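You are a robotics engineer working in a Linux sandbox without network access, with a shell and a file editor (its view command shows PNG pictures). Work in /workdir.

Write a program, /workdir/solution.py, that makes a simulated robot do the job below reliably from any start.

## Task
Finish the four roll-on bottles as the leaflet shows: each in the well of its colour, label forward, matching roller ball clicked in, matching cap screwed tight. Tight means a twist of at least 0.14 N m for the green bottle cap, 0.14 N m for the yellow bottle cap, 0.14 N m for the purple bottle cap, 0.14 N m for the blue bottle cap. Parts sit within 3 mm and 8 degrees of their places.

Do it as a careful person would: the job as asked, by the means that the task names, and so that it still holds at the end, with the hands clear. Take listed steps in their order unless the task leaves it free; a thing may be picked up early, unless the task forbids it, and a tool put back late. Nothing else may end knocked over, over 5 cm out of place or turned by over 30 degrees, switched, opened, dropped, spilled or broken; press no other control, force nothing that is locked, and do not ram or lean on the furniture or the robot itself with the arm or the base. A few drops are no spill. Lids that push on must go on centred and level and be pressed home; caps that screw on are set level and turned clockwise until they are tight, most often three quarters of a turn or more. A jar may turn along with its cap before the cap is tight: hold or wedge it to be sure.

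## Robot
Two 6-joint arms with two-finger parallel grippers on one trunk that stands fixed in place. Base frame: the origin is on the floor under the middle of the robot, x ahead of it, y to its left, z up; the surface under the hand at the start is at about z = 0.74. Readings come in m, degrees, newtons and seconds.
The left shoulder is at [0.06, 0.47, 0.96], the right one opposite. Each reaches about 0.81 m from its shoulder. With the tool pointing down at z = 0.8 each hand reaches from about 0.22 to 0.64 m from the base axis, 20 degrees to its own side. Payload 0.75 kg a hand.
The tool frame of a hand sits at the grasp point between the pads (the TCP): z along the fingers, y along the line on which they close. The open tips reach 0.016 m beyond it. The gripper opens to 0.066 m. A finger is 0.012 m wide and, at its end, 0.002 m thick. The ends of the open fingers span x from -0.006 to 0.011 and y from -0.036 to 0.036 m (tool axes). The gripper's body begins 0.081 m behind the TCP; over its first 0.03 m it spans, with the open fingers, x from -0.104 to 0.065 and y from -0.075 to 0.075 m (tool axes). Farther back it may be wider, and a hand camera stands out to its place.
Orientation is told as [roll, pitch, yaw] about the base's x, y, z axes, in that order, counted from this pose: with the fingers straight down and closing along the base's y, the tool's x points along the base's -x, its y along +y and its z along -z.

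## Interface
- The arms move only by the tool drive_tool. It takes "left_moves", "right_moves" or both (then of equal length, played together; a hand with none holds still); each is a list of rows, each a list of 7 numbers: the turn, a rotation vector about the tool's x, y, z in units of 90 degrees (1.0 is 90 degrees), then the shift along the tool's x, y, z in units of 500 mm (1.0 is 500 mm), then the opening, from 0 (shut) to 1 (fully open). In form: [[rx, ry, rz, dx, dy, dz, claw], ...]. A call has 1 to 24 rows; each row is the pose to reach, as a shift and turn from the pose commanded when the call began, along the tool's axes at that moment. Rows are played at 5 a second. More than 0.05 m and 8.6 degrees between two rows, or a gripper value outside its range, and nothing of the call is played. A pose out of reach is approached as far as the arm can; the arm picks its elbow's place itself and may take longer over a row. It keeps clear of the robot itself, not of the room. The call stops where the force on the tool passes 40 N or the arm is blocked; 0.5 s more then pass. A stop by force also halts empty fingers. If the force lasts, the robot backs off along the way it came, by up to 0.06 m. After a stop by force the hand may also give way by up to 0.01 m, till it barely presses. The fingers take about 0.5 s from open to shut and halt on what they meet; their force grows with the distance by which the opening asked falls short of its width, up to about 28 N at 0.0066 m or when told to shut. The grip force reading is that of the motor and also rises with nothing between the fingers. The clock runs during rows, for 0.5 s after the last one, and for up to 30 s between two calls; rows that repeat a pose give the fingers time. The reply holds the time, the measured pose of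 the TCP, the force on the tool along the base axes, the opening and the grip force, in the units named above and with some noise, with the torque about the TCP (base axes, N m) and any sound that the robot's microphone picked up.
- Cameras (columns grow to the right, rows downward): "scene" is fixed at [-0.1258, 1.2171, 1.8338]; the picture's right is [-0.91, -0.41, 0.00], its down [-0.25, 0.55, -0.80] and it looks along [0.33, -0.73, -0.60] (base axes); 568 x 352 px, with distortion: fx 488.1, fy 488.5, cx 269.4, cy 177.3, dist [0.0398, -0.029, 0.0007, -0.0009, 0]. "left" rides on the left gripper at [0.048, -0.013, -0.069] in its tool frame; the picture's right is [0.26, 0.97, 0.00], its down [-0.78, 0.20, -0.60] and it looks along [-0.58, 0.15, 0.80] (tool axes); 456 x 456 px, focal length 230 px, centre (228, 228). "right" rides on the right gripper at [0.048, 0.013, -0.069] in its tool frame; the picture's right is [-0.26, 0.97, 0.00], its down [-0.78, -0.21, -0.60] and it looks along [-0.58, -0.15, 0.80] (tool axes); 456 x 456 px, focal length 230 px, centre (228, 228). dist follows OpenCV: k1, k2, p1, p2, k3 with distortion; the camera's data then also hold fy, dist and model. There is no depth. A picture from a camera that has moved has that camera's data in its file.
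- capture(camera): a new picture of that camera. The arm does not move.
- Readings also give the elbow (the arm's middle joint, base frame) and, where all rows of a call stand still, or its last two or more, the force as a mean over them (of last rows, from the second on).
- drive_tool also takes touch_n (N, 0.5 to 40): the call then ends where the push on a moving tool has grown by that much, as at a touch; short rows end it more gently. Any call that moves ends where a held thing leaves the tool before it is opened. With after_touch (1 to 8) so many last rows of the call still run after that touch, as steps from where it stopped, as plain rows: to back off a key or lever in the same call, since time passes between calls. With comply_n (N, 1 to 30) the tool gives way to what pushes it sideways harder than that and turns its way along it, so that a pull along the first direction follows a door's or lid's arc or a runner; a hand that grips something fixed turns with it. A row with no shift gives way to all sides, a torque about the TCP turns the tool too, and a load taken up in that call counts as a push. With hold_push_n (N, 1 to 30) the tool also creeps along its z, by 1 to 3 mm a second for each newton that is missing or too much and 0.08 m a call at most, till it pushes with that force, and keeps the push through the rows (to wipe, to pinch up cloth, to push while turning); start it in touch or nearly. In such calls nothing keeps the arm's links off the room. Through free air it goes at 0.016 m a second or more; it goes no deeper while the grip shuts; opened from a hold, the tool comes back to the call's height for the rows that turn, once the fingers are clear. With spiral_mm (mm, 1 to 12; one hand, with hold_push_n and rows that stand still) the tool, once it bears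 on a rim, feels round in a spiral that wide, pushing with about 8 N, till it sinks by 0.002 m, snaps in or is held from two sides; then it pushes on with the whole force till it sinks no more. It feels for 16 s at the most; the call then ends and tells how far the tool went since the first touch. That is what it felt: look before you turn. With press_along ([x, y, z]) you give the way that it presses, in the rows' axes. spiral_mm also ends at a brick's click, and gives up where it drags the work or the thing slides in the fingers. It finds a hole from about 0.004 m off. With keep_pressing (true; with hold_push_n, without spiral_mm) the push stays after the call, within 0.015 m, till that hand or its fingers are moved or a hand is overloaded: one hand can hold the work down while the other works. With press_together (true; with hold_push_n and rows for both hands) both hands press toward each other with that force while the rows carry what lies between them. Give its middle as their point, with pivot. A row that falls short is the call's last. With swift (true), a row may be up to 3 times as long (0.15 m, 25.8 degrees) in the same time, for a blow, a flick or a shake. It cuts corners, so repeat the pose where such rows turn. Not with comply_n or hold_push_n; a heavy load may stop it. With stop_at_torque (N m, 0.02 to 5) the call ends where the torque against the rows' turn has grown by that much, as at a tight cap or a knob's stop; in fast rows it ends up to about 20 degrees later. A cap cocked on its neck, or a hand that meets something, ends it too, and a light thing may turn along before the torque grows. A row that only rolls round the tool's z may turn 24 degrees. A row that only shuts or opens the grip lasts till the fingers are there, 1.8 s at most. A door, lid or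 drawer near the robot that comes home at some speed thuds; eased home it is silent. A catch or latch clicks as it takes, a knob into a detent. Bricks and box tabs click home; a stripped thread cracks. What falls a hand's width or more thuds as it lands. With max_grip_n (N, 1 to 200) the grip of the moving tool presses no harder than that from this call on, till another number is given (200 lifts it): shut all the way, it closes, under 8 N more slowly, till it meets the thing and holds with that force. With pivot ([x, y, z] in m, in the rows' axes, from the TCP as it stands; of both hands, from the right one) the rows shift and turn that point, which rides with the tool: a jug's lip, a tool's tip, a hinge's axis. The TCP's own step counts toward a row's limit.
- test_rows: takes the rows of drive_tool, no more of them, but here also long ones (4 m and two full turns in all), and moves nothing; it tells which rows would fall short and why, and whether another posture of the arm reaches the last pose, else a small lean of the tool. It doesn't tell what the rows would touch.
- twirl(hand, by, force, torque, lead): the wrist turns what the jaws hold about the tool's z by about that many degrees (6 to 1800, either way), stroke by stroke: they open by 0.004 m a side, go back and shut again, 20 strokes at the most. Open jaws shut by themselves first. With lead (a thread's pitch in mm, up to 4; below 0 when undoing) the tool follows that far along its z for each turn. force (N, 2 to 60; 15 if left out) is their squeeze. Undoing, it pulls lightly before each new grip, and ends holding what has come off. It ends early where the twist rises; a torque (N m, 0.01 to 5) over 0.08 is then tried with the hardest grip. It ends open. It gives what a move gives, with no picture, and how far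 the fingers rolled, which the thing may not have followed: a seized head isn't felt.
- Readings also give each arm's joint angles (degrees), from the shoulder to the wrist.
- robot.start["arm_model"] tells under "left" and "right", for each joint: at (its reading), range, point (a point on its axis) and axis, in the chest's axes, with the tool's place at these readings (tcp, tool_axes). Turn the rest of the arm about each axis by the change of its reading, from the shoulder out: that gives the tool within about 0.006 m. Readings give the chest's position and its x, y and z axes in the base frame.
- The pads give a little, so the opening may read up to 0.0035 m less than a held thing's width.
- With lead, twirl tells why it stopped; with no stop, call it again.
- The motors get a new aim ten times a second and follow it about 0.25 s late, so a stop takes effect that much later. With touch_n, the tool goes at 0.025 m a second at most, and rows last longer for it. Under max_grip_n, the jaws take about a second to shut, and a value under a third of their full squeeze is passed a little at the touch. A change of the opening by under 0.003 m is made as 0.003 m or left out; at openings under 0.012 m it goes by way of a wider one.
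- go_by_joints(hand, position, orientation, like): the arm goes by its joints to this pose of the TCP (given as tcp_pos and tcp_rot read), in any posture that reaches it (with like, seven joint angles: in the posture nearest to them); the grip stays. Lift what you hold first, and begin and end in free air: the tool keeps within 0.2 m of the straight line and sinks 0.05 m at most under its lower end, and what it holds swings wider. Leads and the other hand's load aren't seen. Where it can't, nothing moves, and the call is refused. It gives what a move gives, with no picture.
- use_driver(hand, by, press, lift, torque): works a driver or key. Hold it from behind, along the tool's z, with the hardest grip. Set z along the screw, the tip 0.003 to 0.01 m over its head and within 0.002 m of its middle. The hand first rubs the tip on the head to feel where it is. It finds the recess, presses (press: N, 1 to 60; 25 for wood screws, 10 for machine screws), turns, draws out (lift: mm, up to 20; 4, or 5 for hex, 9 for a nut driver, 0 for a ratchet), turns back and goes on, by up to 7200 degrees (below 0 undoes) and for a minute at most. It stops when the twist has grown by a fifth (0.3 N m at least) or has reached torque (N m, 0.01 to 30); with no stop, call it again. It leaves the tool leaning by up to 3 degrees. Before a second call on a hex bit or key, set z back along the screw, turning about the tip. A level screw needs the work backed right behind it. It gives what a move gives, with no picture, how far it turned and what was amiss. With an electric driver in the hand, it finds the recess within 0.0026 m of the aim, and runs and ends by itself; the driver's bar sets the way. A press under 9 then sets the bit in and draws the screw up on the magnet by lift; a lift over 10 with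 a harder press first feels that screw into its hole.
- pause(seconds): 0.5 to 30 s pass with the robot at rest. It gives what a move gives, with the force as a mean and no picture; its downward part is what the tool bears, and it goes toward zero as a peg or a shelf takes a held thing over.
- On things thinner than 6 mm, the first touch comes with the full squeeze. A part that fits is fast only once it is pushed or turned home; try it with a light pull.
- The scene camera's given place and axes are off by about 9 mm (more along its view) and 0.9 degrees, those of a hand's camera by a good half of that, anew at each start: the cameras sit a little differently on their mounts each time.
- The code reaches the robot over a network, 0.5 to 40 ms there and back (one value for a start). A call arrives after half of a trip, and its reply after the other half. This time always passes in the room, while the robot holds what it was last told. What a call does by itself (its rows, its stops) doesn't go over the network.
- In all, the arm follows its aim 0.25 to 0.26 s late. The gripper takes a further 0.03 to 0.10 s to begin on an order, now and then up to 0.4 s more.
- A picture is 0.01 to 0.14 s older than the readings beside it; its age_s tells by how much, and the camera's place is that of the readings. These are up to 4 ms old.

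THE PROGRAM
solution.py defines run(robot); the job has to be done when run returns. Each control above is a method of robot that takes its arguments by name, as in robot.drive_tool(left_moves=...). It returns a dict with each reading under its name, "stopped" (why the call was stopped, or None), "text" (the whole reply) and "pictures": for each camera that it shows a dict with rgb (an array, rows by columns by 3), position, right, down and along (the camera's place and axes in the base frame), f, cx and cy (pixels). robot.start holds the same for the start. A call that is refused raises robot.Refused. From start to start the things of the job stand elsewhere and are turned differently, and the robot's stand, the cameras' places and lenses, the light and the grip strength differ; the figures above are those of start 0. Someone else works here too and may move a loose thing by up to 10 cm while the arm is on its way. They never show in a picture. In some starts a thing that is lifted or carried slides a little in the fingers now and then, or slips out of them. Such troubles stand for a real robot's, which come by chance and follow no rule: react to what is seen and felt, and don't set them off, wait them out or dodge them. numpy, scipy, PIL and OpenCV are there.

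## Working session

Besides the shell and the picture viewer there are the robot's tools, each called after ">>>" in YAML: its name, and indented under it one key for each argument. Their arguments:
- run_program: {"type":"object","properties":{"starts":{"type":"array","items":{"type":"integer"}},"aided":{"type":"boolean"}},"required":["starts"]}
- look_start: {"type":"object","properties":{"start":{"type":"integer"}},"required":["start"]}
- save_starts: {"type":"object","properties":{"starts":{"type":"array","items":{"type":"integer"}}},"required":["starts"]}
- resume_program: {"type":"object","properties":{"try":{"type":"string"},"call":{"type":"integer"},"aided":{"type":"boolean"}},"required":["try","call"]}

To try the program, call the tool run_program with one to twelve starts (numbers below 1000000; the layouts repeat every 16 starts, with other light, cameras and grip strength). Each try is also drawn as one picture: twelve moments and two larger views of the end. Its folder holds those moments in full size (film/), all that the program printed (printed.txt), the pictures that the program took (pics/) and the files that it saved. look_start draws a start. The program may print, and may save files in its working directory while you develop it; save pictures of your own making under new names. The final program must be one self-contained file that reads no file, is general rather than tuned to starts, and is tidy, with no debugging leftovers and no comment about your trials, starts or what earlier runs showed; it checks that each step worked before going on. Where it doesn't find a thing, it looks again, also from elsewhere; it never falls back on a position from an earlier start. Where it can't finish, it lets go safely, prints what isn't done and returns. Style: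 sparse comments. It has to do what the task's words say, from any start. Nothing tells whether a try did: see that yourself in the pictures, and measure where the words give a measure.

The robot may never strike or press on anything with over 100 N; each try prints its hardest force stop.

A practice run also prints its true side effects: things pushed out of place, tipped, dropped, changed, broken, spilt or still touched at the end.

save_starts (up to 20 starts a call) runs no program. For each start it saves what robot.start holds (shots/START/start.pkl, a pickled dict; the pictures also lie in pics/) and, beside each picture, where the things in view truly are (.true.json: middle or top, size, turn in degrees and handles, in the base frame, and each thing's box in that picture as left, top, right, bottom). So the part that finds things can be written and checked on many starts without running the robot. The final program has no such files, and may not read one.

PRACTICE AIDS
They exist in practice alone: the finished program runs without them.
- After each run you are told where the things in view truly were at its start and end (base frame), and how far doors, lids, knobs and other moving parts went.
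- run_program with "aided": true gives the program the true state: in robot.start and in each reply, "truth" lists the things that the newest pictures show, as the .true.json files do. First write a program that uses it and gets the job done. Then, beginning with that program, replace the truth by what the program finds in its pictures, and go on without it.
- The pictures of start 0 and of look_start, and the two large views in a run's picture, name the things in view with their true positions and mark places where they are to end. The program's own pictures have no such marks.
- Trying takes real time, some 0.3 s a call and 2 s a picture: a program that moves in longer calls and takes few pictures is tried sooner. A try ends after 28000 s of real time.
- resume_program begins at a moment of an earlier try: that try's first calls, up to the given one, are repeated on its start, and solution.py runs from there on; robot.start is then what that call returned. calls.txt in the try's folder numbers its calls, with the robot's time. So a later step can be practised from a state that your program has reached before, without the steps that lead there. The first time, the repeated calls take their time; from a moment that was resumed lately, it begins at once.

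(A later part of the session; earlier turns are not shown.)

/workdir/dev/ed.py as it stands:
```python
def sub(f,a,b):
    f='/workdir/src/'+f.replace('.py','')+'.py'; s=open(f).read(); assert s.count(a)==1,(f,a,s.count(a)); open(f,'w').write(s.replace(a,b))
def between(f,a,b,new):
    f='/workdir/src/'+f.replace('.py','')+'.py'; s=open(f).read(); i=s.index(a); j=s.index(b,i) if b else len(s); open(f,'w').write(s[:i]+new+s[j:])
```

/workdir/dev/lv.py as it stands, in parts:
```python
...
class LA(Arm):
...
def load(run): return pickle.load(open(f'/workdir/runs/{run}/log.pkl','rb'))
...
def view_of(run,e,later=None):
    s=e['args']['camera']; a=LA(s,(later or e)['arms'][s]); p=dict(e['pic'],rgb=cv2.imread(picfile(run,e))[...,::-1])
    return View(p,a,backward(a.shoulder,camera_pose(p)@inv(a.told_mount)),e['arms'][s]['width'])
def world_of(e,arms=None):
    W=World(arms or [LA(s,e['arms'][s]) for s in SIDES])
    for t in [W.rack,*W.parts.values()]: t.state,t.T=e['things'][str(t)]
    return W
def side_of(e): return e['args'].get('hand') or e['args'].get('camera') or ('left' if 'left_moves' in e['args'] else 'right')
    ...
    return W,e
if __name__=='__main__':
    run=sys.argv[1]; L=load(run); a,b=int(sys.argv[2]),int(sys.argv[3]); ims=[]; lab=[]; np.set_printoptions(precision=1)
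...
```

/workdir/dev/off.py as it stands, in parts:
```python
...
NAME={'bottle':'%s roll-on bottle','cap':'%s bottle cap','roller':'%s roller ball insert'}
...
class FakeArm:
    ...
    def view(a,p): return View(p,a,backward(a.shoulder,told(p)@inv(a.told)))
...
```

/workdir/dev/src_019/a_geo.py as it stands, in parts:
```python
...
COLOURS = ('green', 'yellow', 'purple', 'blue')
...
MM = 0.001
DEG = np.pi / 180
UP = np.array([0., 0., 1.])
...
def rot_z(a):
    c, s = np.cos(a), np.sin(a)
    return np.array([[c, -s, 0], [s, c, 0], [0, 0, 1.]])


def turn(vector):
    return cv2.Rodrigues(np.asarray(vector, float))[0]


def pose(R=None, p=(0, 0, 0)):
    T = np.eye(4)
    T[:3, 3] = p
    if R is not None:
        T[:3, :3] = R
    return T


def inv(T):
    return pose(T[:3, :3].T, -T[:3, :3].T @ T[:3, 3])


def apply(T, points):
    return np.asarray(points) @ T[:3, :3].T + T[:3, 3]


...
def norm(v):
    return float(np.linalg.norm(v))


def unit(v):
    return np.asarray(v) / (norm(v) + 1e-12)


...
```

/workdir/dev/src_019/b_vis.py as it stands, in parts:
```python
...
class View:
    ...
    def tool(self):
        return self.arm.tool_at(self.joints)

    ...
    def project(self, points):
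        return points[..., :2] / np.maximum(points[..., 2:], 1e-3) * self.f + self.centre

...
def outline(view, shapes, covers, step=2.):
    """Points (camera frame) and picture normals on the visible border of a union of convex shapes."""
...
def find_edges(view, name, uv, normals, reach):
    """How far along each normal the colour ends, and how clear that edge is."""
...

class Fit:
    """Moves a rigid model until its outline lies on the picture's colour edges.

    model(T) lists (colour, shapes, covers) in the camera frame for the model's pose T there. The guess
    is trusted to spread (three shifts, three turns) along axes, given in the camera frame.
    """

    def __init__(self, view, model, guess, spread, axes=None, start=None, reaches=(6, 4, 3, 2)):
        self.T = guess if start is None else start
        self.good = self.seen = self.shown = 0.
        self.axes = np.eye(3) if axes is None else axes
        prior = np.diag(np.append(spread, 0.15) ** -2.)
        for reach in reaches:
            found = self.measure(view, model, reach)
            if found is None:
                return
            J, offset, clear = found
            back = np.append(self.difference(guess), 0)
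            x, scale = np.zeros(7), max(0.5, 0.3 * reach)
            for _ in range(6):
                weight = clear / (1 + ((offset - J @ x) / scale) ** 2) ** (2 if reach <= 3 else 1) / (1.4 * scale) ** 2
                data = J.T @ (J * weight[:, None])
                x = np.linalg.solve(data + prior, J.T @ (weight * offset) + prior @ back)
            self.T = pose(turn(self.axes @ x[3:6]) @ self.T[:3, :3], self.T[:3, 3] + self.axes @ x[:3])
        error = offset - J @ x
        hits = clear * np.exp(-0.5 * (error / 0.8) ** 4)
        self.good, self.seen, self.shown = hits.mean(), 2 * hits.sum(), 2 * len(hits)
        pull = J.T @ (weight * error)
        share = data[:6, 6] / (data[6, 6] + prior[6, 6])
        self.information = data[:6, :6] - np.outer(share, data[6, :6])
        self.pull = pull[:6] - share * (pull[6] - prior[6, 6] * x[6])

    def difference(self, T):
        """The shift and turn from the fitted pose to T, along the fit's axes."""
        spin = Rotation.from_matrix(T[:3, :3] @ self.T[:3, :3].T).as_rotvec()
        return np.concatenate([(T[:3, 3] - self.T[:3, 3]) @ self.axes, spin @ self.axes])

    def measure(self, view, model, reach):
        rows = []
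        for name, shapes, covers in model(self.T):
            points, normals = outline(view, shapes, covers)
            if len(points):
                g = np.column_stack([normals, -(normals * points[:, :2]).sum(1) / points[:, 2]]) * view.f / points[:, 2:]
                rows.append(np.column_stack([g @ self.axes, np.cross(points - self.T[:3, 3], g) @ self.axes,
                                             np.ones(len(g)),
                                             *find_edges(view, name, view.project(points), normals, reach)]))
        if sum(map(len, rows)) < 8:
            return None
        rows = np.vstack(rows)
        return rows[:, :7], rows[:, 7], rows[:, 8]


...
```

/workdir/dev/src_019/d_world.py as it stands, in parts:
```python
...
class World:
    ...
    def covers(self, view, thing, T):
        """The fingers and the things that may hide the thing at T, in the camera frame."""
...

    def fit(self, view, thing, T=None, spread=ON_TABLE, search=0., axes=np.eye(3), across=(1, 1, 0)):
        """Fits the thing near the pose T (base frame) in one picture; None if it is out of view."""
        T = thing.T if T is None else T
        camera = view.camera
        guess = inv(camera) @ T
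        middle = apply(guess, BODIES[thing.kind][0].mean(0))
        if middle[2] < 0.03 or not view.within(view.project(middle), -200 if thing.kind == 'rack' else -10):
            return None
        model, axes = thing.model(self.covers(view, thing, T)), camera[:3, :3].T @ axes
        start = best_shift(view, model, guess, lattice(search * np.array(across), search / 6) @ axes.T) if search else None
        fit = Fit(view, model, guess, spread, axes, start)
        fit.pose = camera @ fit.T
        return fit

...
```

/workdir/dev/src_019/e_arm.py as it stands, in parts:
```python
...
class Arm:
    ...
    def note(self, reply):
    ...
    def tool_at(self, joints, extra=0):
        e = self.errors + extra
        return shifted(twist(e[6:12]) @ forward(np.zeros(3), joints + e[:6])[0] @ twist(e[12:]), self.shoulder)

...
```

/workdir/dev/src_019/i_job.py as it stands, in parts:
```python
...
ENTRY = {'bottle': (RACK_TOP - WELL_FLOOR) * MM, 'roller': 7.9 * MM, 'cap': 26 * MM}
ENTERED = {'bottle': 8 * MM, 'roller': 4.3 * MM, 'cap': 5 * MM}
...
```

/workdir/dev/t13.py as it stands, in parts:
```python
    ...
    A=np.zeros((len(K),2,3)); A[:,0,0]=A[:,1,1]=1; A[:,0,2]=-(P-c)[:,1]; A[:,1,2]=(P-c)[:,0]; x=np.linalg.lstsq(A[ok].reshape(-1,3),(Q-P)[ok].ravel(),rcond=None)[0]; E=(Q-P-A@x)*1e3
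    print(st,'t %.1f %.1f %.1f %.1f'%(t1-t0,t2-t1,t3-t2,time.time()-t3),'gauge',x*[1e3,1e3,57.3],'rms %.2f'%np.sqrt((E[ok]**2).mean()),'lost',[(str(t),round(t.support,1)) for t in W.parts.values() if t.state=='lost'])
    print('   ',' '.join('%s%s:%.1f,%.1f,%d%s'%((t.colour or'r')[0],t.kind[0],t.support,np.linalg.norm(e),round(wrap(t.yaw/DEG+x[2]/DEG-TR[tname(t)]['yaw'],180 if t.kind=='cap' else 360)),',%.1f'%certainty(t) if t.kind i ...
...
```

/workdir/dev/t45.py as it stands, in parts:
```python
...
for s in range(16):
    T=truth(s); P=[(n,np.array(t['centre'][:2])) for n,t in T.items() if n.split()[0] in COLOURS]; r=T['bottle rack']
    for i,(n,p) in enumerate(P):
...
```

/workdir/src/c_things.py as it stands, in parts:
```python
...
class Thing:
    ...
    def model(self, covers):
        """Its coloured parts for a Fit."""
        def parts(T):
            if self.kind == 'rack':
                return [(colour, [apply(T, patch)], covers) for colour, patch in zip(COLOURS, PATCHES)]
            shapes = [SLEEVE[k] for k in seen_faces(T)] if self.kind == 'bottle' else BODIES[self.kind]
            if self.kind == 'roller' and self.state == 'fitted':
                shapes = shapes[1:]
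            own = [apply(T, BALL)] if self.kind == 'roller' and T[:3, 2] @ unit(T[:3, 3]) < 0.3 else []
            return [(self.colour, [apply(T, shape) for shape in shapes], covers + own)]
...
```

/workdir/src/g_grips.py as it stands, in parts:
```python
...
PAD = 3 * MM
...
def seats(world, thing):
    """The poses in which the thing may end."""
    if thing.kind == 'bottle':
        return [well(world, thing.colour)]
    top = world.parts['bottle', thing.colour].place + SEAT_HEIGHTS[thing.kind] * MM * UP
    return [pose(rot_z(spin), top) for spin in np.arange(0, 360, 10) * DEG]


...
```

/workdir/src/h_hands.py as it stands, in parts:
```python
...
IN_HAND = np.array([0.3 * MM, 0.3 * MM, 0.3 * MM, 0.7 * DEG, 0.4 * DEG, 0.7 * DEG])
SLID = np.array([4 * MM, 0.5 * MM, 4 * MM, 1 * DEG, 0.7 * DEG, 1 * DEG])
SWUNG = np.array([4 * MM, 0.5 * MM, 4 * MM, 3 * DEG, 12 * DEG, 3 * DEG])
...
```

View /workdir/v/a.png

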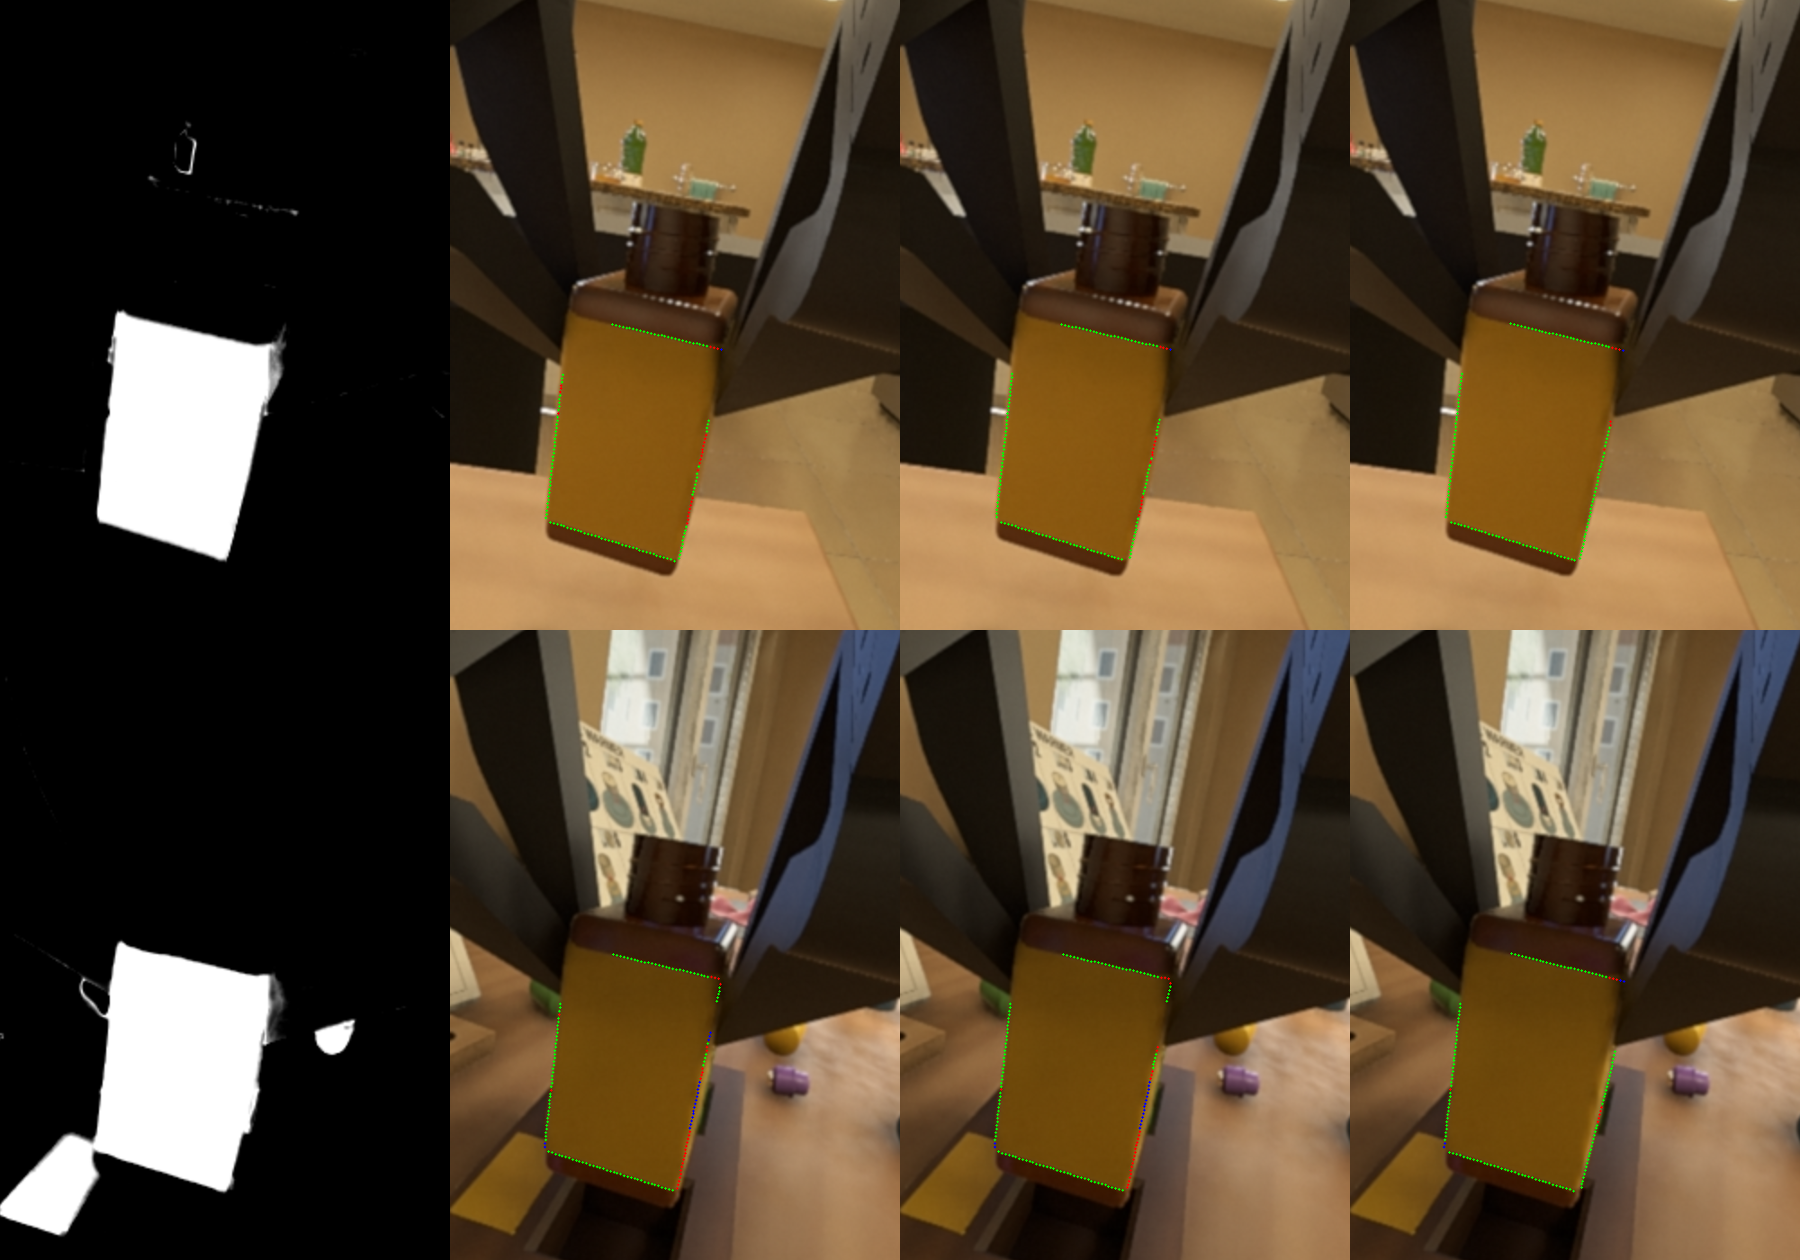

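```bash
cd /workdir; cat > dev/t50.py <<'E'
# in-hand fits where a loose one wins
exec(open('/workdir/dev/lv.py').read().split("if __name__")[0])
np.set_printoptions(precision=1,suppress=True); tot={}
for run in sys.argv[1:]:
    L=load(run); touched=False
    for e in L:
        s=side_of(e); d=e['arms'][s]; st=[x.split(':')[0] for x in e['stack']]
        if 'sink' in st: touched=True
        if not d['held']: touched=False if e['arms']['left']['held']==e['arms']['right']['held'] else touched; continue
        if e['name']!='capture': continue
        W=world_of(e); v=view_of(run,e); t=[t for t in W.parts.values() if str(t)==d['held']][0]; tool=v.tool; G=d['grasp']; t.T=tool@G
        F=[W.fit(v,t,t.T,sp,r,tool[:3,:3],(1,0,1)) for sp,r in ((IN_HAND,0),(SLID,9*MM),(SWUNG,9*MM))]
        sc=[f.good-.1*k if f and f.seen>30 else 0 for k,f in enumerate(F)]; k=int(np.argmax(sc)); tot.setdefault(t.kind,[]).append(sc[0])
        if k or sc[0]<.6:
            g=inv(tool)@F[k].pose; M=g@inv(G); pad=np.array([PAD,0,.004])
            print(run[-2:],e['n'],t,st[-3],'T'*touched,k,*['%.2f'%f.good for f in F],'d',tool[:3,:3]@(apply(M,pad)-pad)/MM,'r',Rotation.from_matrix(M[:3,:3]).as_rotvec()/DEG)
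for k,v in tot.items(): print(k,len(v),np.percentile(v,[5,25,50,75])*100)
E
python3 dev/t50.py $(cd runs; ls -d 016* 019*)
```

```text
32 108 yellow bottle insert  1 0.79 0.91 0.92 d [0.1 0.  0.5] r [ 0.6 -1.   0.2]
32 187 blue bottle fetch  1 0.73 0.98 0.98 d [-0.5 -0.1  1.4] r [ 0.4 -1.1  0.1]
32 230 green roller fetch  1 0.25 0.84 0.83 d [-0.8 -1.3  0.8] r [ 0.1 -0.  -0.2]
32 232 green roller fetch  1 0.60 0.89 0.92 d [-0.1  0.3 -1.6] r [ 0.   0.1 -0.1]
32 246 green roller fetch  1 0.36 0.85 0.93 d [ 0.2 -1.4  1.2] r [ 0.1 -0.1 -0.3]
32 325 purple roller fetch  1 0.60 0.98 0.98 d [-0.5  0.5  2.9] r [-0.1 -0.  -0.9]
32 340 purple roller fetch  1 0.35 0.92 0.95 d [0.6 1.  1.6] r [ 0.3 -0.  -0.7]
32 369 blue roller insert  1 0.31 0.83 0.82 d [-1.5  0.  -1.4] r [ 0.1  0.1 -0.3]
33 67 green bottle fetch  1 0.76 0.96 0.96 d [-2.2 -0.6  1.9] r [-0.8 -1.1 -0.3]
33 344 blue roller fetch  0 0.09 0.70 0.72 d [-0. -0. -0.] r [-0. -0. -0.]
33 347 blue roller insert  0 0.14 0.50 0.61 d [ 0. -0.  0.] r [-0.  0.  0.]
34 59 green bottle fetch  1 0.72 0.93 0.93 d [-0.1  0.1 -1.8] r [0.3 1.2 0.3]
34 194 green roller insert  0 0.59 0.64 0.69 d [-0.3  0.1  0. ] r [ 0. -0. -0.]
34 220 yellow roller fetch  1 0.06 0.49 0.53 d [ 1.1 -0.4  4.2] r [ 0.  -0.1  0. ]
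34 223 yellow roller insert  1 0.01 0.76 0.82 d [-3.8 -0.7  0.5] r [ 0.  -0.1  0.1]
34 253 purple roller fetch  1 0.30 0.91 0.94 d [ 0.2 -1.8  1.7] r [ 0.2 -0.  -0.4]
34 450 yellow cap fetch  0 0.58 0.57 0.57 d [ 0.7 -0.1  0.9] r [0.  0.2 0. ]
35 136 purple bottle fetch  1 0.80 0.96 0.96 d [-1.6 -0.4  2.1] r [-0.6 -0.9 -0.3]
35 222 green roller insert  1 0.58 0.79 0.85 d [-0.1 -3.  -0.2] r [-0. -0.  0.]
35 225 green roller from_front  0 0.00 0.00 0.00 d [-0.  0. -0.] r [ 0.  0. -0.]
35 231 green roller from_front  0 0.00 0.00 0.00 d [-0. -0. -0.] r [-0. -0.  0.]
35 237 green roller from_front  0 0.00 0.00 0.00 d [ 0.  0. -0.] r [-0. -0. -0.]
35 243 green roller from_front  0 0.00 0.00 0.00 d [-0.  0. -0.] r [ 0. -0.  0.]
35 249 green roller from_front  0 0.00 0.00 0.00 d [-0.  0. -0.] r [ 0. -0. -0.]
35 253 green roller put_aside  1 0.73 0.93 0.97 d [0.5 0.  3. ] r [-0.  -0.2  0.1]
35 297 yellow roller fetch  1 0.79 0.90 0.94 d [ 0.2 -0.2  1.6] r [-0.1  0.3  0.1]
35 300 yellow roller insert  1 0.23 0.77 0.80 d [ 0.1  0.1 -2.3] r [-0.1  0.   0.3]
35 354 purple roller fetch  0 0.34 0.40 0.39 d [ 0.  0. -0.] r [-0.  0.  0.]
36 270 yellow roller fetch  0 0.55 0.58 0.67 d [0.2 0.  0.2] r [-0.  0. -0.]
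36 273 yellow roller insert  1 0.77 0.84 0.83 d [-0.4 -0.   0.4] r [-0.  0.  0.]
37 76 green bottle fetch  1 0.78 0.96 0.97 d [0.3 1.  0.2] r [-0.3 -0.6 -0.2]
37 127 yellow bottle fetch  1 0.57 0.97 0.97 d [ 1.5  1.5 -0.2] r [-0.2 -0.4  0. ]
37 255 green roller fetch  1 0.00 0.80 0.75 d [2.4 0.9 1.4] r [-0.   0.1 -0. ]
37 258 green roller insert  0 0.00 0.00 0.00 d [ 0. -0. -0.] r [0. 0. 0.]
37 282 yellow roller fetch  1 0.36 0.70 0.72 d [-0.4  0.3  1.9] r [ 0.  -0.  -0.2]
37 284 yellow roller fetch  0 0.53 0.53 0.54 d [-0.2 -0.1  0.1] r [-0. -0.  0.]
37 380 green cap fetch  1 0.08 0.62 0.65 d [ 0.6 -1.3  0.9] r [0.2 0.1 0.5]
37 665 purple cap fetch  1 0.51 0.94 0.94 d [-1.1 -1.2  2.5] r [-0.1 -0.3 -1. ]
37 682 purple cap fetch  1 0.03 0.83 0.84 d [0.3 0.1 4. ] r [ 0.1 -0.2  0.1]
38 57 green bottle fetch  1 0.84 0.97 0.97 d [ 0.1  1.  -0.5] r [0.  0.4 0.2]
38 181 blue bottle fetch  1 0.73 0.99 0.99 d [ 0.9 -0.2  0.6] r [-0.2 -1.4  0. ]
38 211 green roller fetch  1 0.22 0.72 0.72 d [-0.7  0.6  0.8] r [-0.2  0.   0.4]
38 262 yellow roller fetch  1 0.67 0.80 0.81 d [-0.1  0.6  2.3] r [ 0. -0. -0.]
38 330 blue roller fetch  1 0.12 0.66 0.72 d [-0.8  0.1  1.1] r [ 0.1 -0.1  0.1]
38 333 blue roller insert  1 0.21 0.37 0.25 d [ 0.3  5.5 11.6] r [0.1 0.  0.2]
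38 455 yellow cap fetch  0 0.51 0.51 0.51 d [ 0.3 -0.1  0.4] r [-0.   0.1 -0. ]
39 76 blue cap make_room  1 0.46 0.85 0.87 d [ 1.3 -0.7 -3.7] r [-0.3 -0.2  0.3]
39 96 green bottle fetch  0 0.00 0.00 0.00 d [-0. -0. -0.] r [-0. -0. -0.]
39 98 green bottle insert  0 0.00 0.00 0.00 d [ 0.  0. -0.] r [-0.  0. -0.]
39 162 purple bottle fetch  1 0.79 0.96 0.96 d [-2.4 -0.   2.5] r [-1.  -1.3 -0.2]
39 211 blue bottle fetch  1 0.76 0.96 0.97 d [-1.4 -1.9  2.7] r [-1.3 -1.4 -0.5]
39 258 green roller fetch  1 0.22 0.82 0.84 d [-2.5  2.4  0.6] r [-0.   0.1  0.2]
39 288 yellow roller fetch  1 0.78 0.97 0.97 d [-0.3 -1.1  1.6] r [-0.3 -0.   0.1]
39 304 yellow roller fetch  1 0.53 0.76 0.78 d [ 2.1 -0.5 -1.3] r [0.1 0.2 0.1]
39 443 green cap fetch  1 0.02 0.52 0.54 d [ 1.4 -1.5  3.6] r [-0.2 -0.2 -0.3]
39 446 green cap insert  1 0.00 0.91 0.96 d [-3.6 -0.3 -2. ] r [-0.2  0.1 -0.2]
39 590 yellow cap fetch  0 0.52 0.52 0.52 d [ 0.3 -0.2  0.5] r [-0.1  0.1 -0.1]
39 596 yellow cap from_front  0 0.07 0.12 0.16 d [-0.   0.1 -0. ] r [ 0. -0.  0.]
40 106 yellow bottle fetch  1 0.71 0.95 0.97 d [-0.8  0.2  2.1] r [ 0.8 -2.   0.3]
40 136 purple bottle fetch  1 0.72 1.00 1.00 d [-0.5 -0.1  1.5] r [-0.  -1.5 -0.4]
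40 150 purple bottle fetch  1 0.74 0.95 0.95 d [-1.5  0.2  1.9] r [ 0.4 -1.2  0.1]
40 180 blue bottle fetch  1 0.74 0.98 0.98 d [-0.2  0.4  1.6] r [-0.2 -0.7  0.1]
40 206 green roller fetch  1 0.63 0.77 0.85 d [ 0.9  0.5 -0.8] r [-0.1  0.2 -0.1]
40 267 purple roller insert  0 0.56 0.56 0.62 d [-0.  -0.1 -0. ] r [-0.1  0.   0.1]
40 297 blue roller insert  1 0.24 0.91 0.89 d [ 1.3 -0.8 -2.6] r [ 0.1 -0.1 -0.2]
40 324 green cap fetch  1 0.51 0.85 0.90 d [-2.1 -2.2 -2.9] r [ 0.  -0.9  0.5]
41 563 purple roller fetch  1 0.24 0.99 0.99 d [ 0.  -0.9  3.1] r [0. 0. 0.]
41 653 purple cap fetch  1 0.74 0.89 0.95 d [-0.5  0.2  1.3] r [-0.3  0.   0.6]
41 736 blue cap fetch  1 0.76 0.92 0.92 d [-1.2  0.3  1.1] r [-0.2 -0.1 -0.2]
42 218 yellow roller fetch  2 0.06 0.56 0.93 d [-1.  -2.7  2.6] r [ 3.  -0.7 -4.9]
42 261 purple roller fetch  1 0.85 0.98 0.97 d [-0.  -0.8  1. ] r [-0.2 -0.1  0.4]
42 290 blue roller fetch  1 0.19 0.93 0.93 d [-0.1  0.1  4.1] r [ 0.2  0.  -0.2]
43 57 purple roller make_room  1 0.54 0.92 1.00 d [0.9 0.4 0.5] r [ 0.7 -0.  -1.3]
43 224 yellow roller fetch  1 0.10 0.63 0.63 d [ 1.3 -0.5  2. ] r [0. 0. 0.]
43 254 purple roller fetch  1 0.54 0.78 0.78 d [ 0.6 -0.   3.4] r [ 0.  -0.  -0.1]
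43 271 purple roller fetch  2 0.03 0.84 0.97 d [ 0.4 -0.6  3.9] r [ 1.3 -0.3 -2.5]
43 306 blue roller fetch  1 0.05 0.60 0.63 d [-0.5  0.5  1.9] r [-0.   0.2 -0. ]
43 310 blue roller insert  0 0.48 0.19 0.23 d [-0.2  0.1 -0.1] r [-0.  0. -0.]
43 324 blue roller from_front T 1 0.53 0.65 0.73 d [ 0.7 -0.2 -1.1] r [-0.1  0.1 -0.1]
43 327 blue roller insert T 0 0.72 0.72 0.81 d [-0.1  0.  -0.1] r [-0.  0. -0.]
43 531 blue cap fetch  1 0.06 0.45 0.47 d [-1.7 -0.5  0.8] r [ 0.2 -0.   0.4]
43 534 blue cap insert  1 0.04 0.74 0.72 d [-0.2 -0.3 -2.3] r [0.1 0.  0.3]
44 69 green bottle fetch  1 0.70 0.86 0.96 d [-1.   1.5  1.4] r [-1.1 -1.5  0. ]
44 122 yellow bottle insert  2 0.69 0.68 0.91 d [-1.4  3.6  2.4] r [-2.  -3.5 -0.1]
44 141 yellow bottle insert T 2 0.60 0.80 0.90 d [ 0.2 -0.2  0.1] r [-0.2  3.  -0.6]
44 158 yellow bottle insert T 1 0.55 0.77 0.85 d [-0.1  1.6  1.6] r [ 0.4  1.1 -0.1]
44 230 purple bottle fetch  1 0.75 0.96 0.96 d [-0.9 -1.9  2. ] r [-1.5 -1.8 -0.2]
44 266 blue bottle insert  1 0.73 0.83 0.83 d [-1.3  1.6  2.8] r [-1.3 -0.9 -0.4]
44 335 green roller fetch  1 0.09 0.85 0.86 d [ 3.4 -0.6  1.1] r [ 0.2 -0.  -0.8]
44 403 yellow roller fetch  1 0.84 0.99 0.99 d [1.  0.7 1.7] r [-0.   0.   0.1]
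44 464 purple roller fetch  0 0.48 0.49 0.47 d [ 0.1 -0.2 -0.1] r [-0.   0.   0.1]
44 562 blue roller fetch  1 0.21 0.97 0.97 d [ 2.8 -1.6 -0.2] r [ 0.   0.1 -0.1]
44 751 purple cap fetch  1 0.66 0.91 0.91 d [ 0.6 -1.3  0.2] r [ 0.1 -0.3  0.5]
45 257 purple roller fetch  1 0.09 0.96 0.98 d [3.1 1.8 8.5] r [-0.3 -0.   1. ]
45 299 blue roller fetch  1 0.26 0.89 0.94 d [ 1.5 -1.4  0.8] r [-0.3 -0.   0.5]
45 328 green cap fetch  1 0.67 0.84 0.89 d [-0.1  1.7  0.9] r [-0.1 -0.   0.5]
46 127 purple bottle insert  1 0.83 0.94 0.92 d [-0.  -0.1 -0.8] r [0.2 0.8 0.2]
46 184 green roller fetch  2 0.10 0.38 0.55 d [ 0.6 -0.   0.9] r [ 0.5 -0.4 -0.5]
46 186 green roller fetch  0 0.02 0.40 0.44 d [ 0. -0.  0.] r [ 0. -0. -0.]
46 200 green roller fetch  1 0.16 0.94 0.95 d [-2.9 -1.2  1. ] r [ 0.5 -0.1 -0.8]
46 232 yellow roller fetch  1 0.58 0.84 0.92 d [ 0.3  1.1 -2. ] r [-0.   0.1 -0. ]
46 235 yellow roller insert  0 1.00 0.00 0.00 d [-0.1 -0.1  0. ] r [-0. -0. -0.]
46 259 purple roller fetch  1 0.25 0.96 0.96 d [ 0.5 -1.   2.5] r [ 0.5 -0.2 -0.8]
46 286 blue roller fetch  1 0.51 0.97 0.98 d [-0.9 -1.8  1.4] r [-0.  -0.1  0.1]
46 301 blue roller fetch  1 0.06 0.90 0.96 d [-1.7  2.4  2.5] r [ 0.7 -0.  -1.3]
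46 324 blue roller put_aside T 2 0.14 0.33 0.91 d [ 0.4 -0.8  1.2] r [ -0.8 -25.5   0.5]
46 528 purple cap fetch  0 0.44 0.54 0.58 d [ 0.2 -0.2  0.5] r [-0.   0.2 -0. ]
46 601 blue cap fetch  0 0.51 0.56 0.64 d [ 0.3 -0.   0.3] r [-0.  -0.   0.2]
46 622 blue cap fetch  0 0.53 0.55 0.54 d [ 0.3 -0.   0.4] r [-0.   0.2 -0. ]
47 60 green bottle fetch  1 0.75 0.98 0.98 d [-1.2 -1.   2.4] r [-1.1 -1.5 -0.1]
47 88 yellow bottle fetch  1 0.73 0.96 0.97 d [-1.4  0.7  2.3] r [-0.9 -1.5 -0.1]
47 122 purple bottle insert  1 0.63 0.77 0.77 d [-0.5  0.3  0.5] r [-0.3  0.7  0.1]
47 179 green roller fetch  1 0.17 0.86 0.94 d [ 0.4 -0.6  0.7] r [0.  0.1 0.2]
47 353 blue roller fetch  1 0.59 0.70 0.70 d [-1.   1.4 -0.9] r [-0.  -0.  -0.1]
47 356 blue roller insert  0 0.28 0.16 0.22 d [0. 0. 0.] r [-0.  0. -0.]
bottle 168 [71.5 82.5 93.  97.2]
roller 195 [ 0.  53.2 79.1 91.2]
cap 178 [49.8 77.5 86.5 94.9]
```

```bash
cd /workdir; cat > dev/t51.py <<'E'
# builds episodes: hold -> first sink, with truth
exec(open('/workdir/dev/lv.py').read().split("if __name__")[0])
def episodes(run):
    L=load(run); out=[]; cur={}
    for e in L:
        s=side_of(e); d=e['arms'][s]; st=[x.split(':')[0] for x in e['stack']]
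        if e['name']=='pause': continue
        if not d['held']: cur.pop(s,None); continue
        if s not in cur: cur[s]=dict(run=run,G0=d['grasp'],looks=[],obs=[],name=d['held'],side=s,done=False,take=LA(s,d).tool_at(d['joints']))
        ep=cur[s]
        if ep['done']: continue
        if e['name']=='capture': ep['looks'].append(e)
        elif 'sink' in st:
            c,k=d['held'].split(); W=world_of(e); seat=seats(W,W.parts[k,c])[0]; A=LA(s,d); A.note(e['reply']); T=A.tool@d['grasp']
            TR={t['name']:t for t in e['reply'].get('truth') or []}; t=TR.get(NAME[k]%c); r=TR.get('bottle rack')
            if t and r and (T-seat)[2,3]>ENTRY[k]+.001:
                w=np.array(r['centre'])+rot_z(r['yaw']*DEG)@[(COLOURS.index(c)-1.5)*.055,.006,0]
                if k!='bottle' and NAME['bottle']%c in TR: w=np.array(TR[NAME['bottle']%c]['centre'])
                if not ep['obs']: out.append(ep)
                tc=np.array(t['centre']); ep['obs'].append((A.tool,np.append((tc-w+seat[:3,3])[:2],tc[2]))); ep['G']=d['grasp']; ep['mount']=d['mount']; ep['n']=e['n']; ep['tilt']=t['tilt']
        elif ep['obs']: ep['done']=True
    return out
def error(ep,G):
    k=ep['name'].split()[1]; x=np.mean([p-apply(T@G,[0,0,.037*(k=='bottle')]) for T,p in ep['obs']],0)/MM; T=ep['obs'][0][0]
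    ray=unit(apply(T,[PAD,0,.005])-(T@ep['mount'])[:3,3]); y=T[:3,1]; fwd=unit(np.cross(y,UP)); fwd*=np.sign(fwd@T[:3,2]+1e-9)
    return np.array([x@fwd,x@y,x[2]]),np.degrees(np.arccos(-ray[2]))
def report(E,Gs,tag=''):
    for k in ('bottle','roller','cap'):
        for nm,f in (('steep',lambda a:a<40),('flat',lambda a:a>=40)):
            X=np.array([x for x,a in (error(ep,G) for ep,G in zip(E,Gs) if ep['name'].endswith(k)) if f(a)])
            if len(X): h=np.hypot(X[:,0],X[:,1]); print(tag,k,nm,len(X),'mean',X.mean(0),'sd',X.std(0),'rms %.2f'%np.sqrt((h**2).mean()),'top',np.sort(h)[-3:])
if __name__=='__main__':
    np.set_printoptions(precision=1,suppress=True)
    E=[ep for run in sys.argv[1:] for ep in episodes(run)]; pickle.dump(E,open('/workdir/dev/eps.pkl','wb'))
    report(E,[ep['G'] for ep in E],'logged'); report(E,[ep['G0'] for ep in E],'blind')
E
python3 dev/t51.py $(cd runs; ls -d 016* 017* 018* 019*)
```

```text
logged bottle steep 15 mean [ 0.6  0.8 -0.3] sd [0.9 0.6 0.9] rms 1.45 top [1.9 1.9 1.9]
logged bottle flat 21 mean [ 0.9  0.2 -1.1] sd [0.8 1.1 1. ] rms 1.65 top [2.  2.4 3.4]
logged roller steep 8 mean [-0.4  0.2  0.7] sd [1.  0.8 1. ] rms 1.32 top [1.5 2.  2. ]
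logged roller flat 25 mean [-0.5  0.1  0.2] sd [1.3 0.8 0.9] rms 1.64 top [2.1 2.9 3.5]
logged cap steep 22 mean [-0.3 -0.  -0.3] sd [1.  1.1 0.9] rms 1.46 top [2.  2.1 2.8]
logged cap flat 13 mean [-0.9  0.1  0.1] sd [0.8 0.5 0.9] rms 1.33 top [1.6 1.8 2.7]
blind bottle steep 15 mean [ 0.3  0.4 -0.1] sd [1.  0.4 0.3] rms 1.20 top [1.5 1.8 1.9]
blind bottle flat 21 mean [ 0.2 -0.1 -0.1] sd [0.7 0.9 0.4] rms 1.21 top [1.7 1.7 2. ]
blind roller steep 8 mean [-0.3  0.3 -0.3] sd [1.2 0.9 0.9] rms 1.54 top [1.7 1.9 2.3]
blind roller flat 25 mean [-1.5  0.  -1. ] sd [2.1 0.8 1.3] rms 2.77 top [3.5 5.  9.9]
blind cap steep 22 mean [-0.8 -0.  -0.6] sd [1.  1.1 0.8] rms 1.67 top [2.5 3.  3.7]
blind cap flat 13 mean [-1.1  0.1  0. ] sd [1.1 0.5 0.9] rms 1.65 top [2.6 2.9 2.9]
```

```bash
cd /workdir; cat > dev/t52.py <<'E'
exec(open('/workdir/dev/t51.py').read().split("if __name__=='__main__':\n    np")[0])
np.set_printoptions(precision=2,suppress=True)
E=pickle.load(open('dev/eps.pkl','rb')); rows=[]
for ep in E:
    if not ep['name'].endswith('bottle'): continue
    for e in ep['looks'][:2]:
        v=view_of(ep['run'],e); W=world_of(e); t=[t for t in W.parts.values() if str(t)==ep['name']][0]; t.T=v.tool@ep['G0']; T=inv(v.camera)@t.T
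        for name,sh,cov in t.model(W.covers(v,t,t.T))(T):
            P,N=outline(v,sh,cov)
            if len(P)<20: continue
            o,c=find_edges(v,name,v.project(P),N,4); mm=o*P[:,2]/v.f/MM; Q=apply(inv(T),P)/MM; top=Q[:,2]>51.4; bot=Q[:,2]<5.5; side=apply(v.arm.mount,P)[:,1]*np.sign(v.arm.mount[1,3])>0
            m=lambda k: np.median(mm[k&(c>.5)]) if (k&(c>.5)).sum()>4 else np.nan
            rows.append([COLOURS.index(t.colour),m(top),m(bot),m(~top&~bot&side),m(~top&~bot&~side),len(sh),norm(inv(T)[:3,3]-[0,0,.03])/MM])
R=np.array(rows)
for c in range(4): X=R[R[:,0]==c]; print(COLOURS[c],len(X),np.nanmedian(X[:,1:],0),np.nanstd(X[:,1:5],0),'h %.2f+-%.2f w %.2f+-%.2f'%(np.nanmean(X[:,1]+X[:,2]),np.nanstd(X[:,1]+X[:,2]),np.nanmean(X[:,3]+X[:,4]),np.nanstd(X[:,3]+X[:,4])))
E
python3 dev/t52.py
```

```text
green 20 [-0.43  0.28  0.4   0.08  1.   96.22] [0.57 0.67 0.34 0.33] h -0.19+-0.40 w 0.56+-0.53
yellow 18 [ 0.14 -0.55  0.32 -0.2   1.   94.47] [0.41 0.77 0.21 0.13] h -0.07+-0.56 w 0.23+-0.29
purple 18 [ 0.21 -0.29  0.44 -0.02  1.   98.95] [0.64 0.69 0.37 0.43] h -0.03+-0.32 w 0.44+-0.46
blue 16 [ 0.27 -0.46  0.38 -0.29  1.   98.22] [0.78 0.77 0.27 0.41] h -0.27+-0.21 w 0.25+-0.56
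```

```bash
cd /workdir; cat > /tmp/e.py <<'E'
exec(open('/workdir/dev/ed.py').read())
f='b_vis'
between(f,'class Fit:','    def difference','''class Fit:
    """Moves a rigid model until its outline lies on the picture's colour edges.

    model(T) lists (colour, shapes, covers) in the camera frame for the model's pose T there. The guess
    is trusted to spread (three shifts, three turns) along axes, given in the camera frame. The outline
    may be swollen or stretched by about slack pixels.
    """

    def __init__(self, view, model, guess, spread, axes=None, start=None, reaches=(6, 4, 3, 2), slack=0.15):
        self.T = guess if start is None else start
        self.good = self.seen = self.shown = 0.
        self.axes = np.eye(3) if axes is None else axes
        prior = np.diag(np.append(spread, [slack] * 3) ** -2.)
        for reach in reaches:
            found = self.measure(view, model, reach)
            if found is None:
                return
            J, offset, clear = found
            back = np.append(self.difference(guess), [0] * 3)
            x, scale = np.zeros(9), max(0.5, 0.3 * reach)
            for _ in range(6):
                weight = clear / (1 + ((offset - J @ x) / scale) ** 2) ** (2 if reach <= 3 else 1) / (1.4 * scale) ** 2
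                data = J.T @ (J * weight[:, None])
                x = np.linalg.solve(data + prior, J.T @ (weight * offset) + prior @ back)
            self.T = pose(turn(self.axes @ x[3:6]) @ self.T[:3, :3], self.T[:3, 3] + self.axes @ x[:3])
        error = offset - J @ x
        hits = clear * np.exp(-0.5 * (error / 0.8) ** 4)
        self.good, self.seen, self.shown = hits.mean(), 2 * hits.sum(), 2 * len(hits)
        pull = J.T @ (weight * error)
        share = data[:6, 6:] @ np.linalg.inv((data + prior)[6:, 6:])
        self.information = data[:6, :6] - share @ data[6:, :6]
        self.pull = pull[:6] - share @ (pull - prior @ x)[6:]

''')
sub(f,'''                                             np.ones(len(g)),
''','''                                             normals ** 2, 1.4 * normals.prod(1),
''')
sub(f,"return rows[:, :7], rows[:, 7], rows[:, 8]","return rows[:, :9], rows[:, 9], rows[:, 10]")
f='d_world'
sub(f,"axes=np.eye(3), across=(1, 1, 0)):","axes=np.eye(3), across=(1, 1, 0), slack=0.2):")
sub(f,"fit = Fit(view, model, guess, spread, axes, start)","fit = Fit(view, model, guess, spread, axes, start, slack=slack)")
E
python3 /tmp/e.py; cat > dev/t53.py <<'E'
exec(open('/workdir/dev/t51.py').read().split("if __name__=='__main__':\n    np")[0])
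np.set_printoptions(precision=1,suppress=True)
E=pickle.load(open('dev/eps.pkl','rb'))
for ep in E: ep['V']=[(view_of(ep['run'],e),world_of(e)) for e in ep['looks']]
def replay(f,tag):
    Gs=[]
    for ep in E:
        G=ep['G0']
        for i,(v,W) in enumerate(ep['V']):
            t=[t for t in W.parts.values() if str(t)==ep['name']][0]; t.T=v.tool@G
            if v.arm.side==ep['side']: G=f(W,v,t,G,i)
        Gs.append(G)
    report(E,Gs,tag); return Gs
def variant(slack,spreads,margin=.1,first=None):
    def f(W,v,t,G,i):
        tool=v.tool; sp=list(spreads)
        if first is not None and i==0: sp[0]=first
        F=[W.fit(v,t,t.T,s,9*MM*(k>0),tool[:3,:3],(1,0,1),slack) for k,s in enumerate(sp)]
        sc=[f.good-margin*k if f and f.seen>30 else 0 for k,f in enumerate(F)]
        return inv(tool)@F[int(np.argmax(sc))].pose if max(sc)>.5 else G
    return f
if __name__=='__main__':
    for s in (.2,.6,1.2): replay(variant(s,[IN_HAND,SLID,SWUNG]),'s%.1f'%s)
E
time python3 dev/t53.py
```

```text
s0.2 bottle steep 15 mean [ 0.5  0.8 -0.2] sd [0.9 0.6 0.8] rms 1.44 top [1.9 1.9 1.9]
s0.2 bottle flat 21 mean [ 0.8  0.3 -1. ] sd [0.8 1.1 1. ] rms 1.58 top [2.  2.2 3.4]
s0.2 roller steep 8 mean [-0.3  0.2  0.5] sd [0.9 0.8 1.3] rms 1.25 top [1.3 2.  2. ]
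s0.2 roller flat 25 mean [-0.4  0.1  0.2] sd [1.3 0.8 0.9] rms 1.64 top [2.1 2.9 3.5]
s0.2 cap steep 22 mean [-0.3 -0.  -0.3] sd [1.  1.1 0.9] rms 1.46 top [2.  2.1 2.8]
s0.2 cap flat 13 mean [-1.   0.1  0.2] sd [0.8 0.5 0.9] rms 1.35 top [1.7 1.8 2.7]
s0.6 bottle steep 15 mean [ 0.4  0.7 -0.1] sd [0.9 0.5 0.4] rms 1.35 top [1.7 1.9 1.9]
s0.6 bottle flat 21 mean [ 0.2  0.1 -0.3] sd [0.6 1.  0.4] rms 1.18 top [1.8 1.8 1.9]
s0.6 roller steep 8 mean [-0.1  0.2  0.2] sd [1.  0.8 1.3] rms 1.32 top [1.4 2.1 2.2]
s0.6 roller flat 25 mean [-0.3  0.1  0.2] sd [1.5 0.8 0.9] rms 1.76 top [2.2 2.9 4.7]
s0.6 cap steep 22 mean [-0.3 -0.  -0.3] sd [1.  1.1 0.9] rms 1.52 top [2.1 2.8 2.9]
s0.6 cap flat 13 mean [-1.   0.2  0.2] sd [1.  0.5 0.9] rms 1.56 top [2.3 2.6 2.7]
s1.2 bottle steep 15 mean [ 0.4  0.7 -0.1] sd [0.9 0.5 0.3] rms 1.34 top [1.7 1.9 1.9]
s1.2 bottle flat 21 mean [ 0.2  0.1 -0.3] sd [0.7 1.  0.4] rms 1.19 top [1.8 1.8 1.9]
s1.2 roller steep 8 mean [ 0.1  0.2 -0.1] sd [0.9 0.8 1.1] rms 1.25 top [1.3 1.5 2.2]
s1.2 roller flat 25 mean [-0.3  0.1  0.2] sd [1.6 0.8 0.9] rms 1.81 top [2.9 3.  4.8]
s1.2 cap steep 22 mean [-0.3 -0.  -0.3] sd [1.  1.1 0.9] rms 1.52 top [2.2 2.8 2.9]
s1.2 cap flat 13 mean [-1.1  0.2  0.2] sd [1.1 0.6 0.9] rms 1.63 top [2.5 2.7 2.8]
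real	0m24.891s
user	0m23.930s
sys	0m1.132s
```

```bash
cd /workdir; cat > /tmp/e.py <<'E'
exec(open('/workdir/dev/ed.py').read())
f='d_world'
sub(f,"across=(1, 1, 0), slack=0.2):","across=(1, 1, 0)):")
sub(f,"        fit = Fit(view, model, guess, spread, axes, start, slack=slack)","        slack = max(0.2, 0.25 * MM * view.f / norm(middle)) if thing.kind == 'bottle' else 0.2\n        fit = Fit(view, model, guess, spread, axes, start, slack=slack)")
sub('b_vis',"slack=0.15):","slack=0.2):")
E
python3 /tmp/e.py; cat > dev/t54.py <<'E'
exec(open('/workdir/dev/lv.py').read().split("if __name__")[0])
np.set_printoptions(precision=1,suppress=True); N={}
for run in sys.argv[1:]:
    L=load(run); last=None
    for i,e in enumerate(L):
        st=[x.split(':')[0] for x in e['stack']]; s=side_of(e); d=e['arms'][s]
        if 'sink' in st and 'sink' not in [x.split(':')[0] for x in L[i+1]['stack']] and d['held']:
            c,k=d['held'].split(); N[k]=N.get(k,0)+1; W=world_of(e); seat=seats(W,W.parts[k,c])[0]; A=LA(s,d); A.note(e['reply']); p=(A.tool@d['grasp']-seat)[:3,3]/MM
            if k!='bottle' and p[2]>ENTERED[k]/MM-1.5:
                n=L[i+1]; A.note(n['reply']); print(run,e['n'],d['held'],p,'->',n['stack'][-3].split(':')[0],(A.tool@d['grasp']-seat)[:3,3]/MM,(n['reply']['stopped'] or '')[30:60],[l for l in n['reply']['text'].splitlines() if 'spiral' in l or 'heard' in l or 'sank' in l][:1] if 'spiral_mm' in n['args'] else '')
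print(N)
E
python3 dev/t54.py $(cd runs; ls -d 016* 017* 018* 019*) | cut -c1-330
```

```text
016_start33 354 blue roller [ 1.8 -2.3  3.3] -> press [ 2.7 -0.8  1.2]  
016_start36 310 purple roller [0.6 0.7 3.6] -> press [ 0.3 -0.4  1.9]  
016_start39 317 yellow roller [-0.5  1.7  6.6] -> wiggle [-0.8  1.8  6.5]  
016_start39 320 yellow roller [-0.4  2.6  6.4] -> move [-0.4  2.7  6.5]  
016_start39 333 yellow roller [-0.1  2.1  6.4] -> wiggle [-1.1  2.4  6.6]  
016_start39 335 yellow roller [-1.1  2.5  6.5] -> move [-1.1  2.4  6.7]  
016_start39 455 green cap [-0.4  3.1 21.6] -> wiggle [-0.4  2.3 22.2]  
019_start40 274 purple roller [ 0.1 -1.1  6. ] -> insert [ 4.5 -0.8 -1.7]  it sank and bears again, or i ['heard: snap']
019_start43 316 blue roller [ 1.1 -1.3  7. ] -> insert [ 0.9 -4.   6.9]  []
019_start46 311 blue roller [2.3 2.4 6.7] -> insert [2.3 0.1 4.5]  []
{'bottle': 102, 'roller': 66, 'cap': 63}
```

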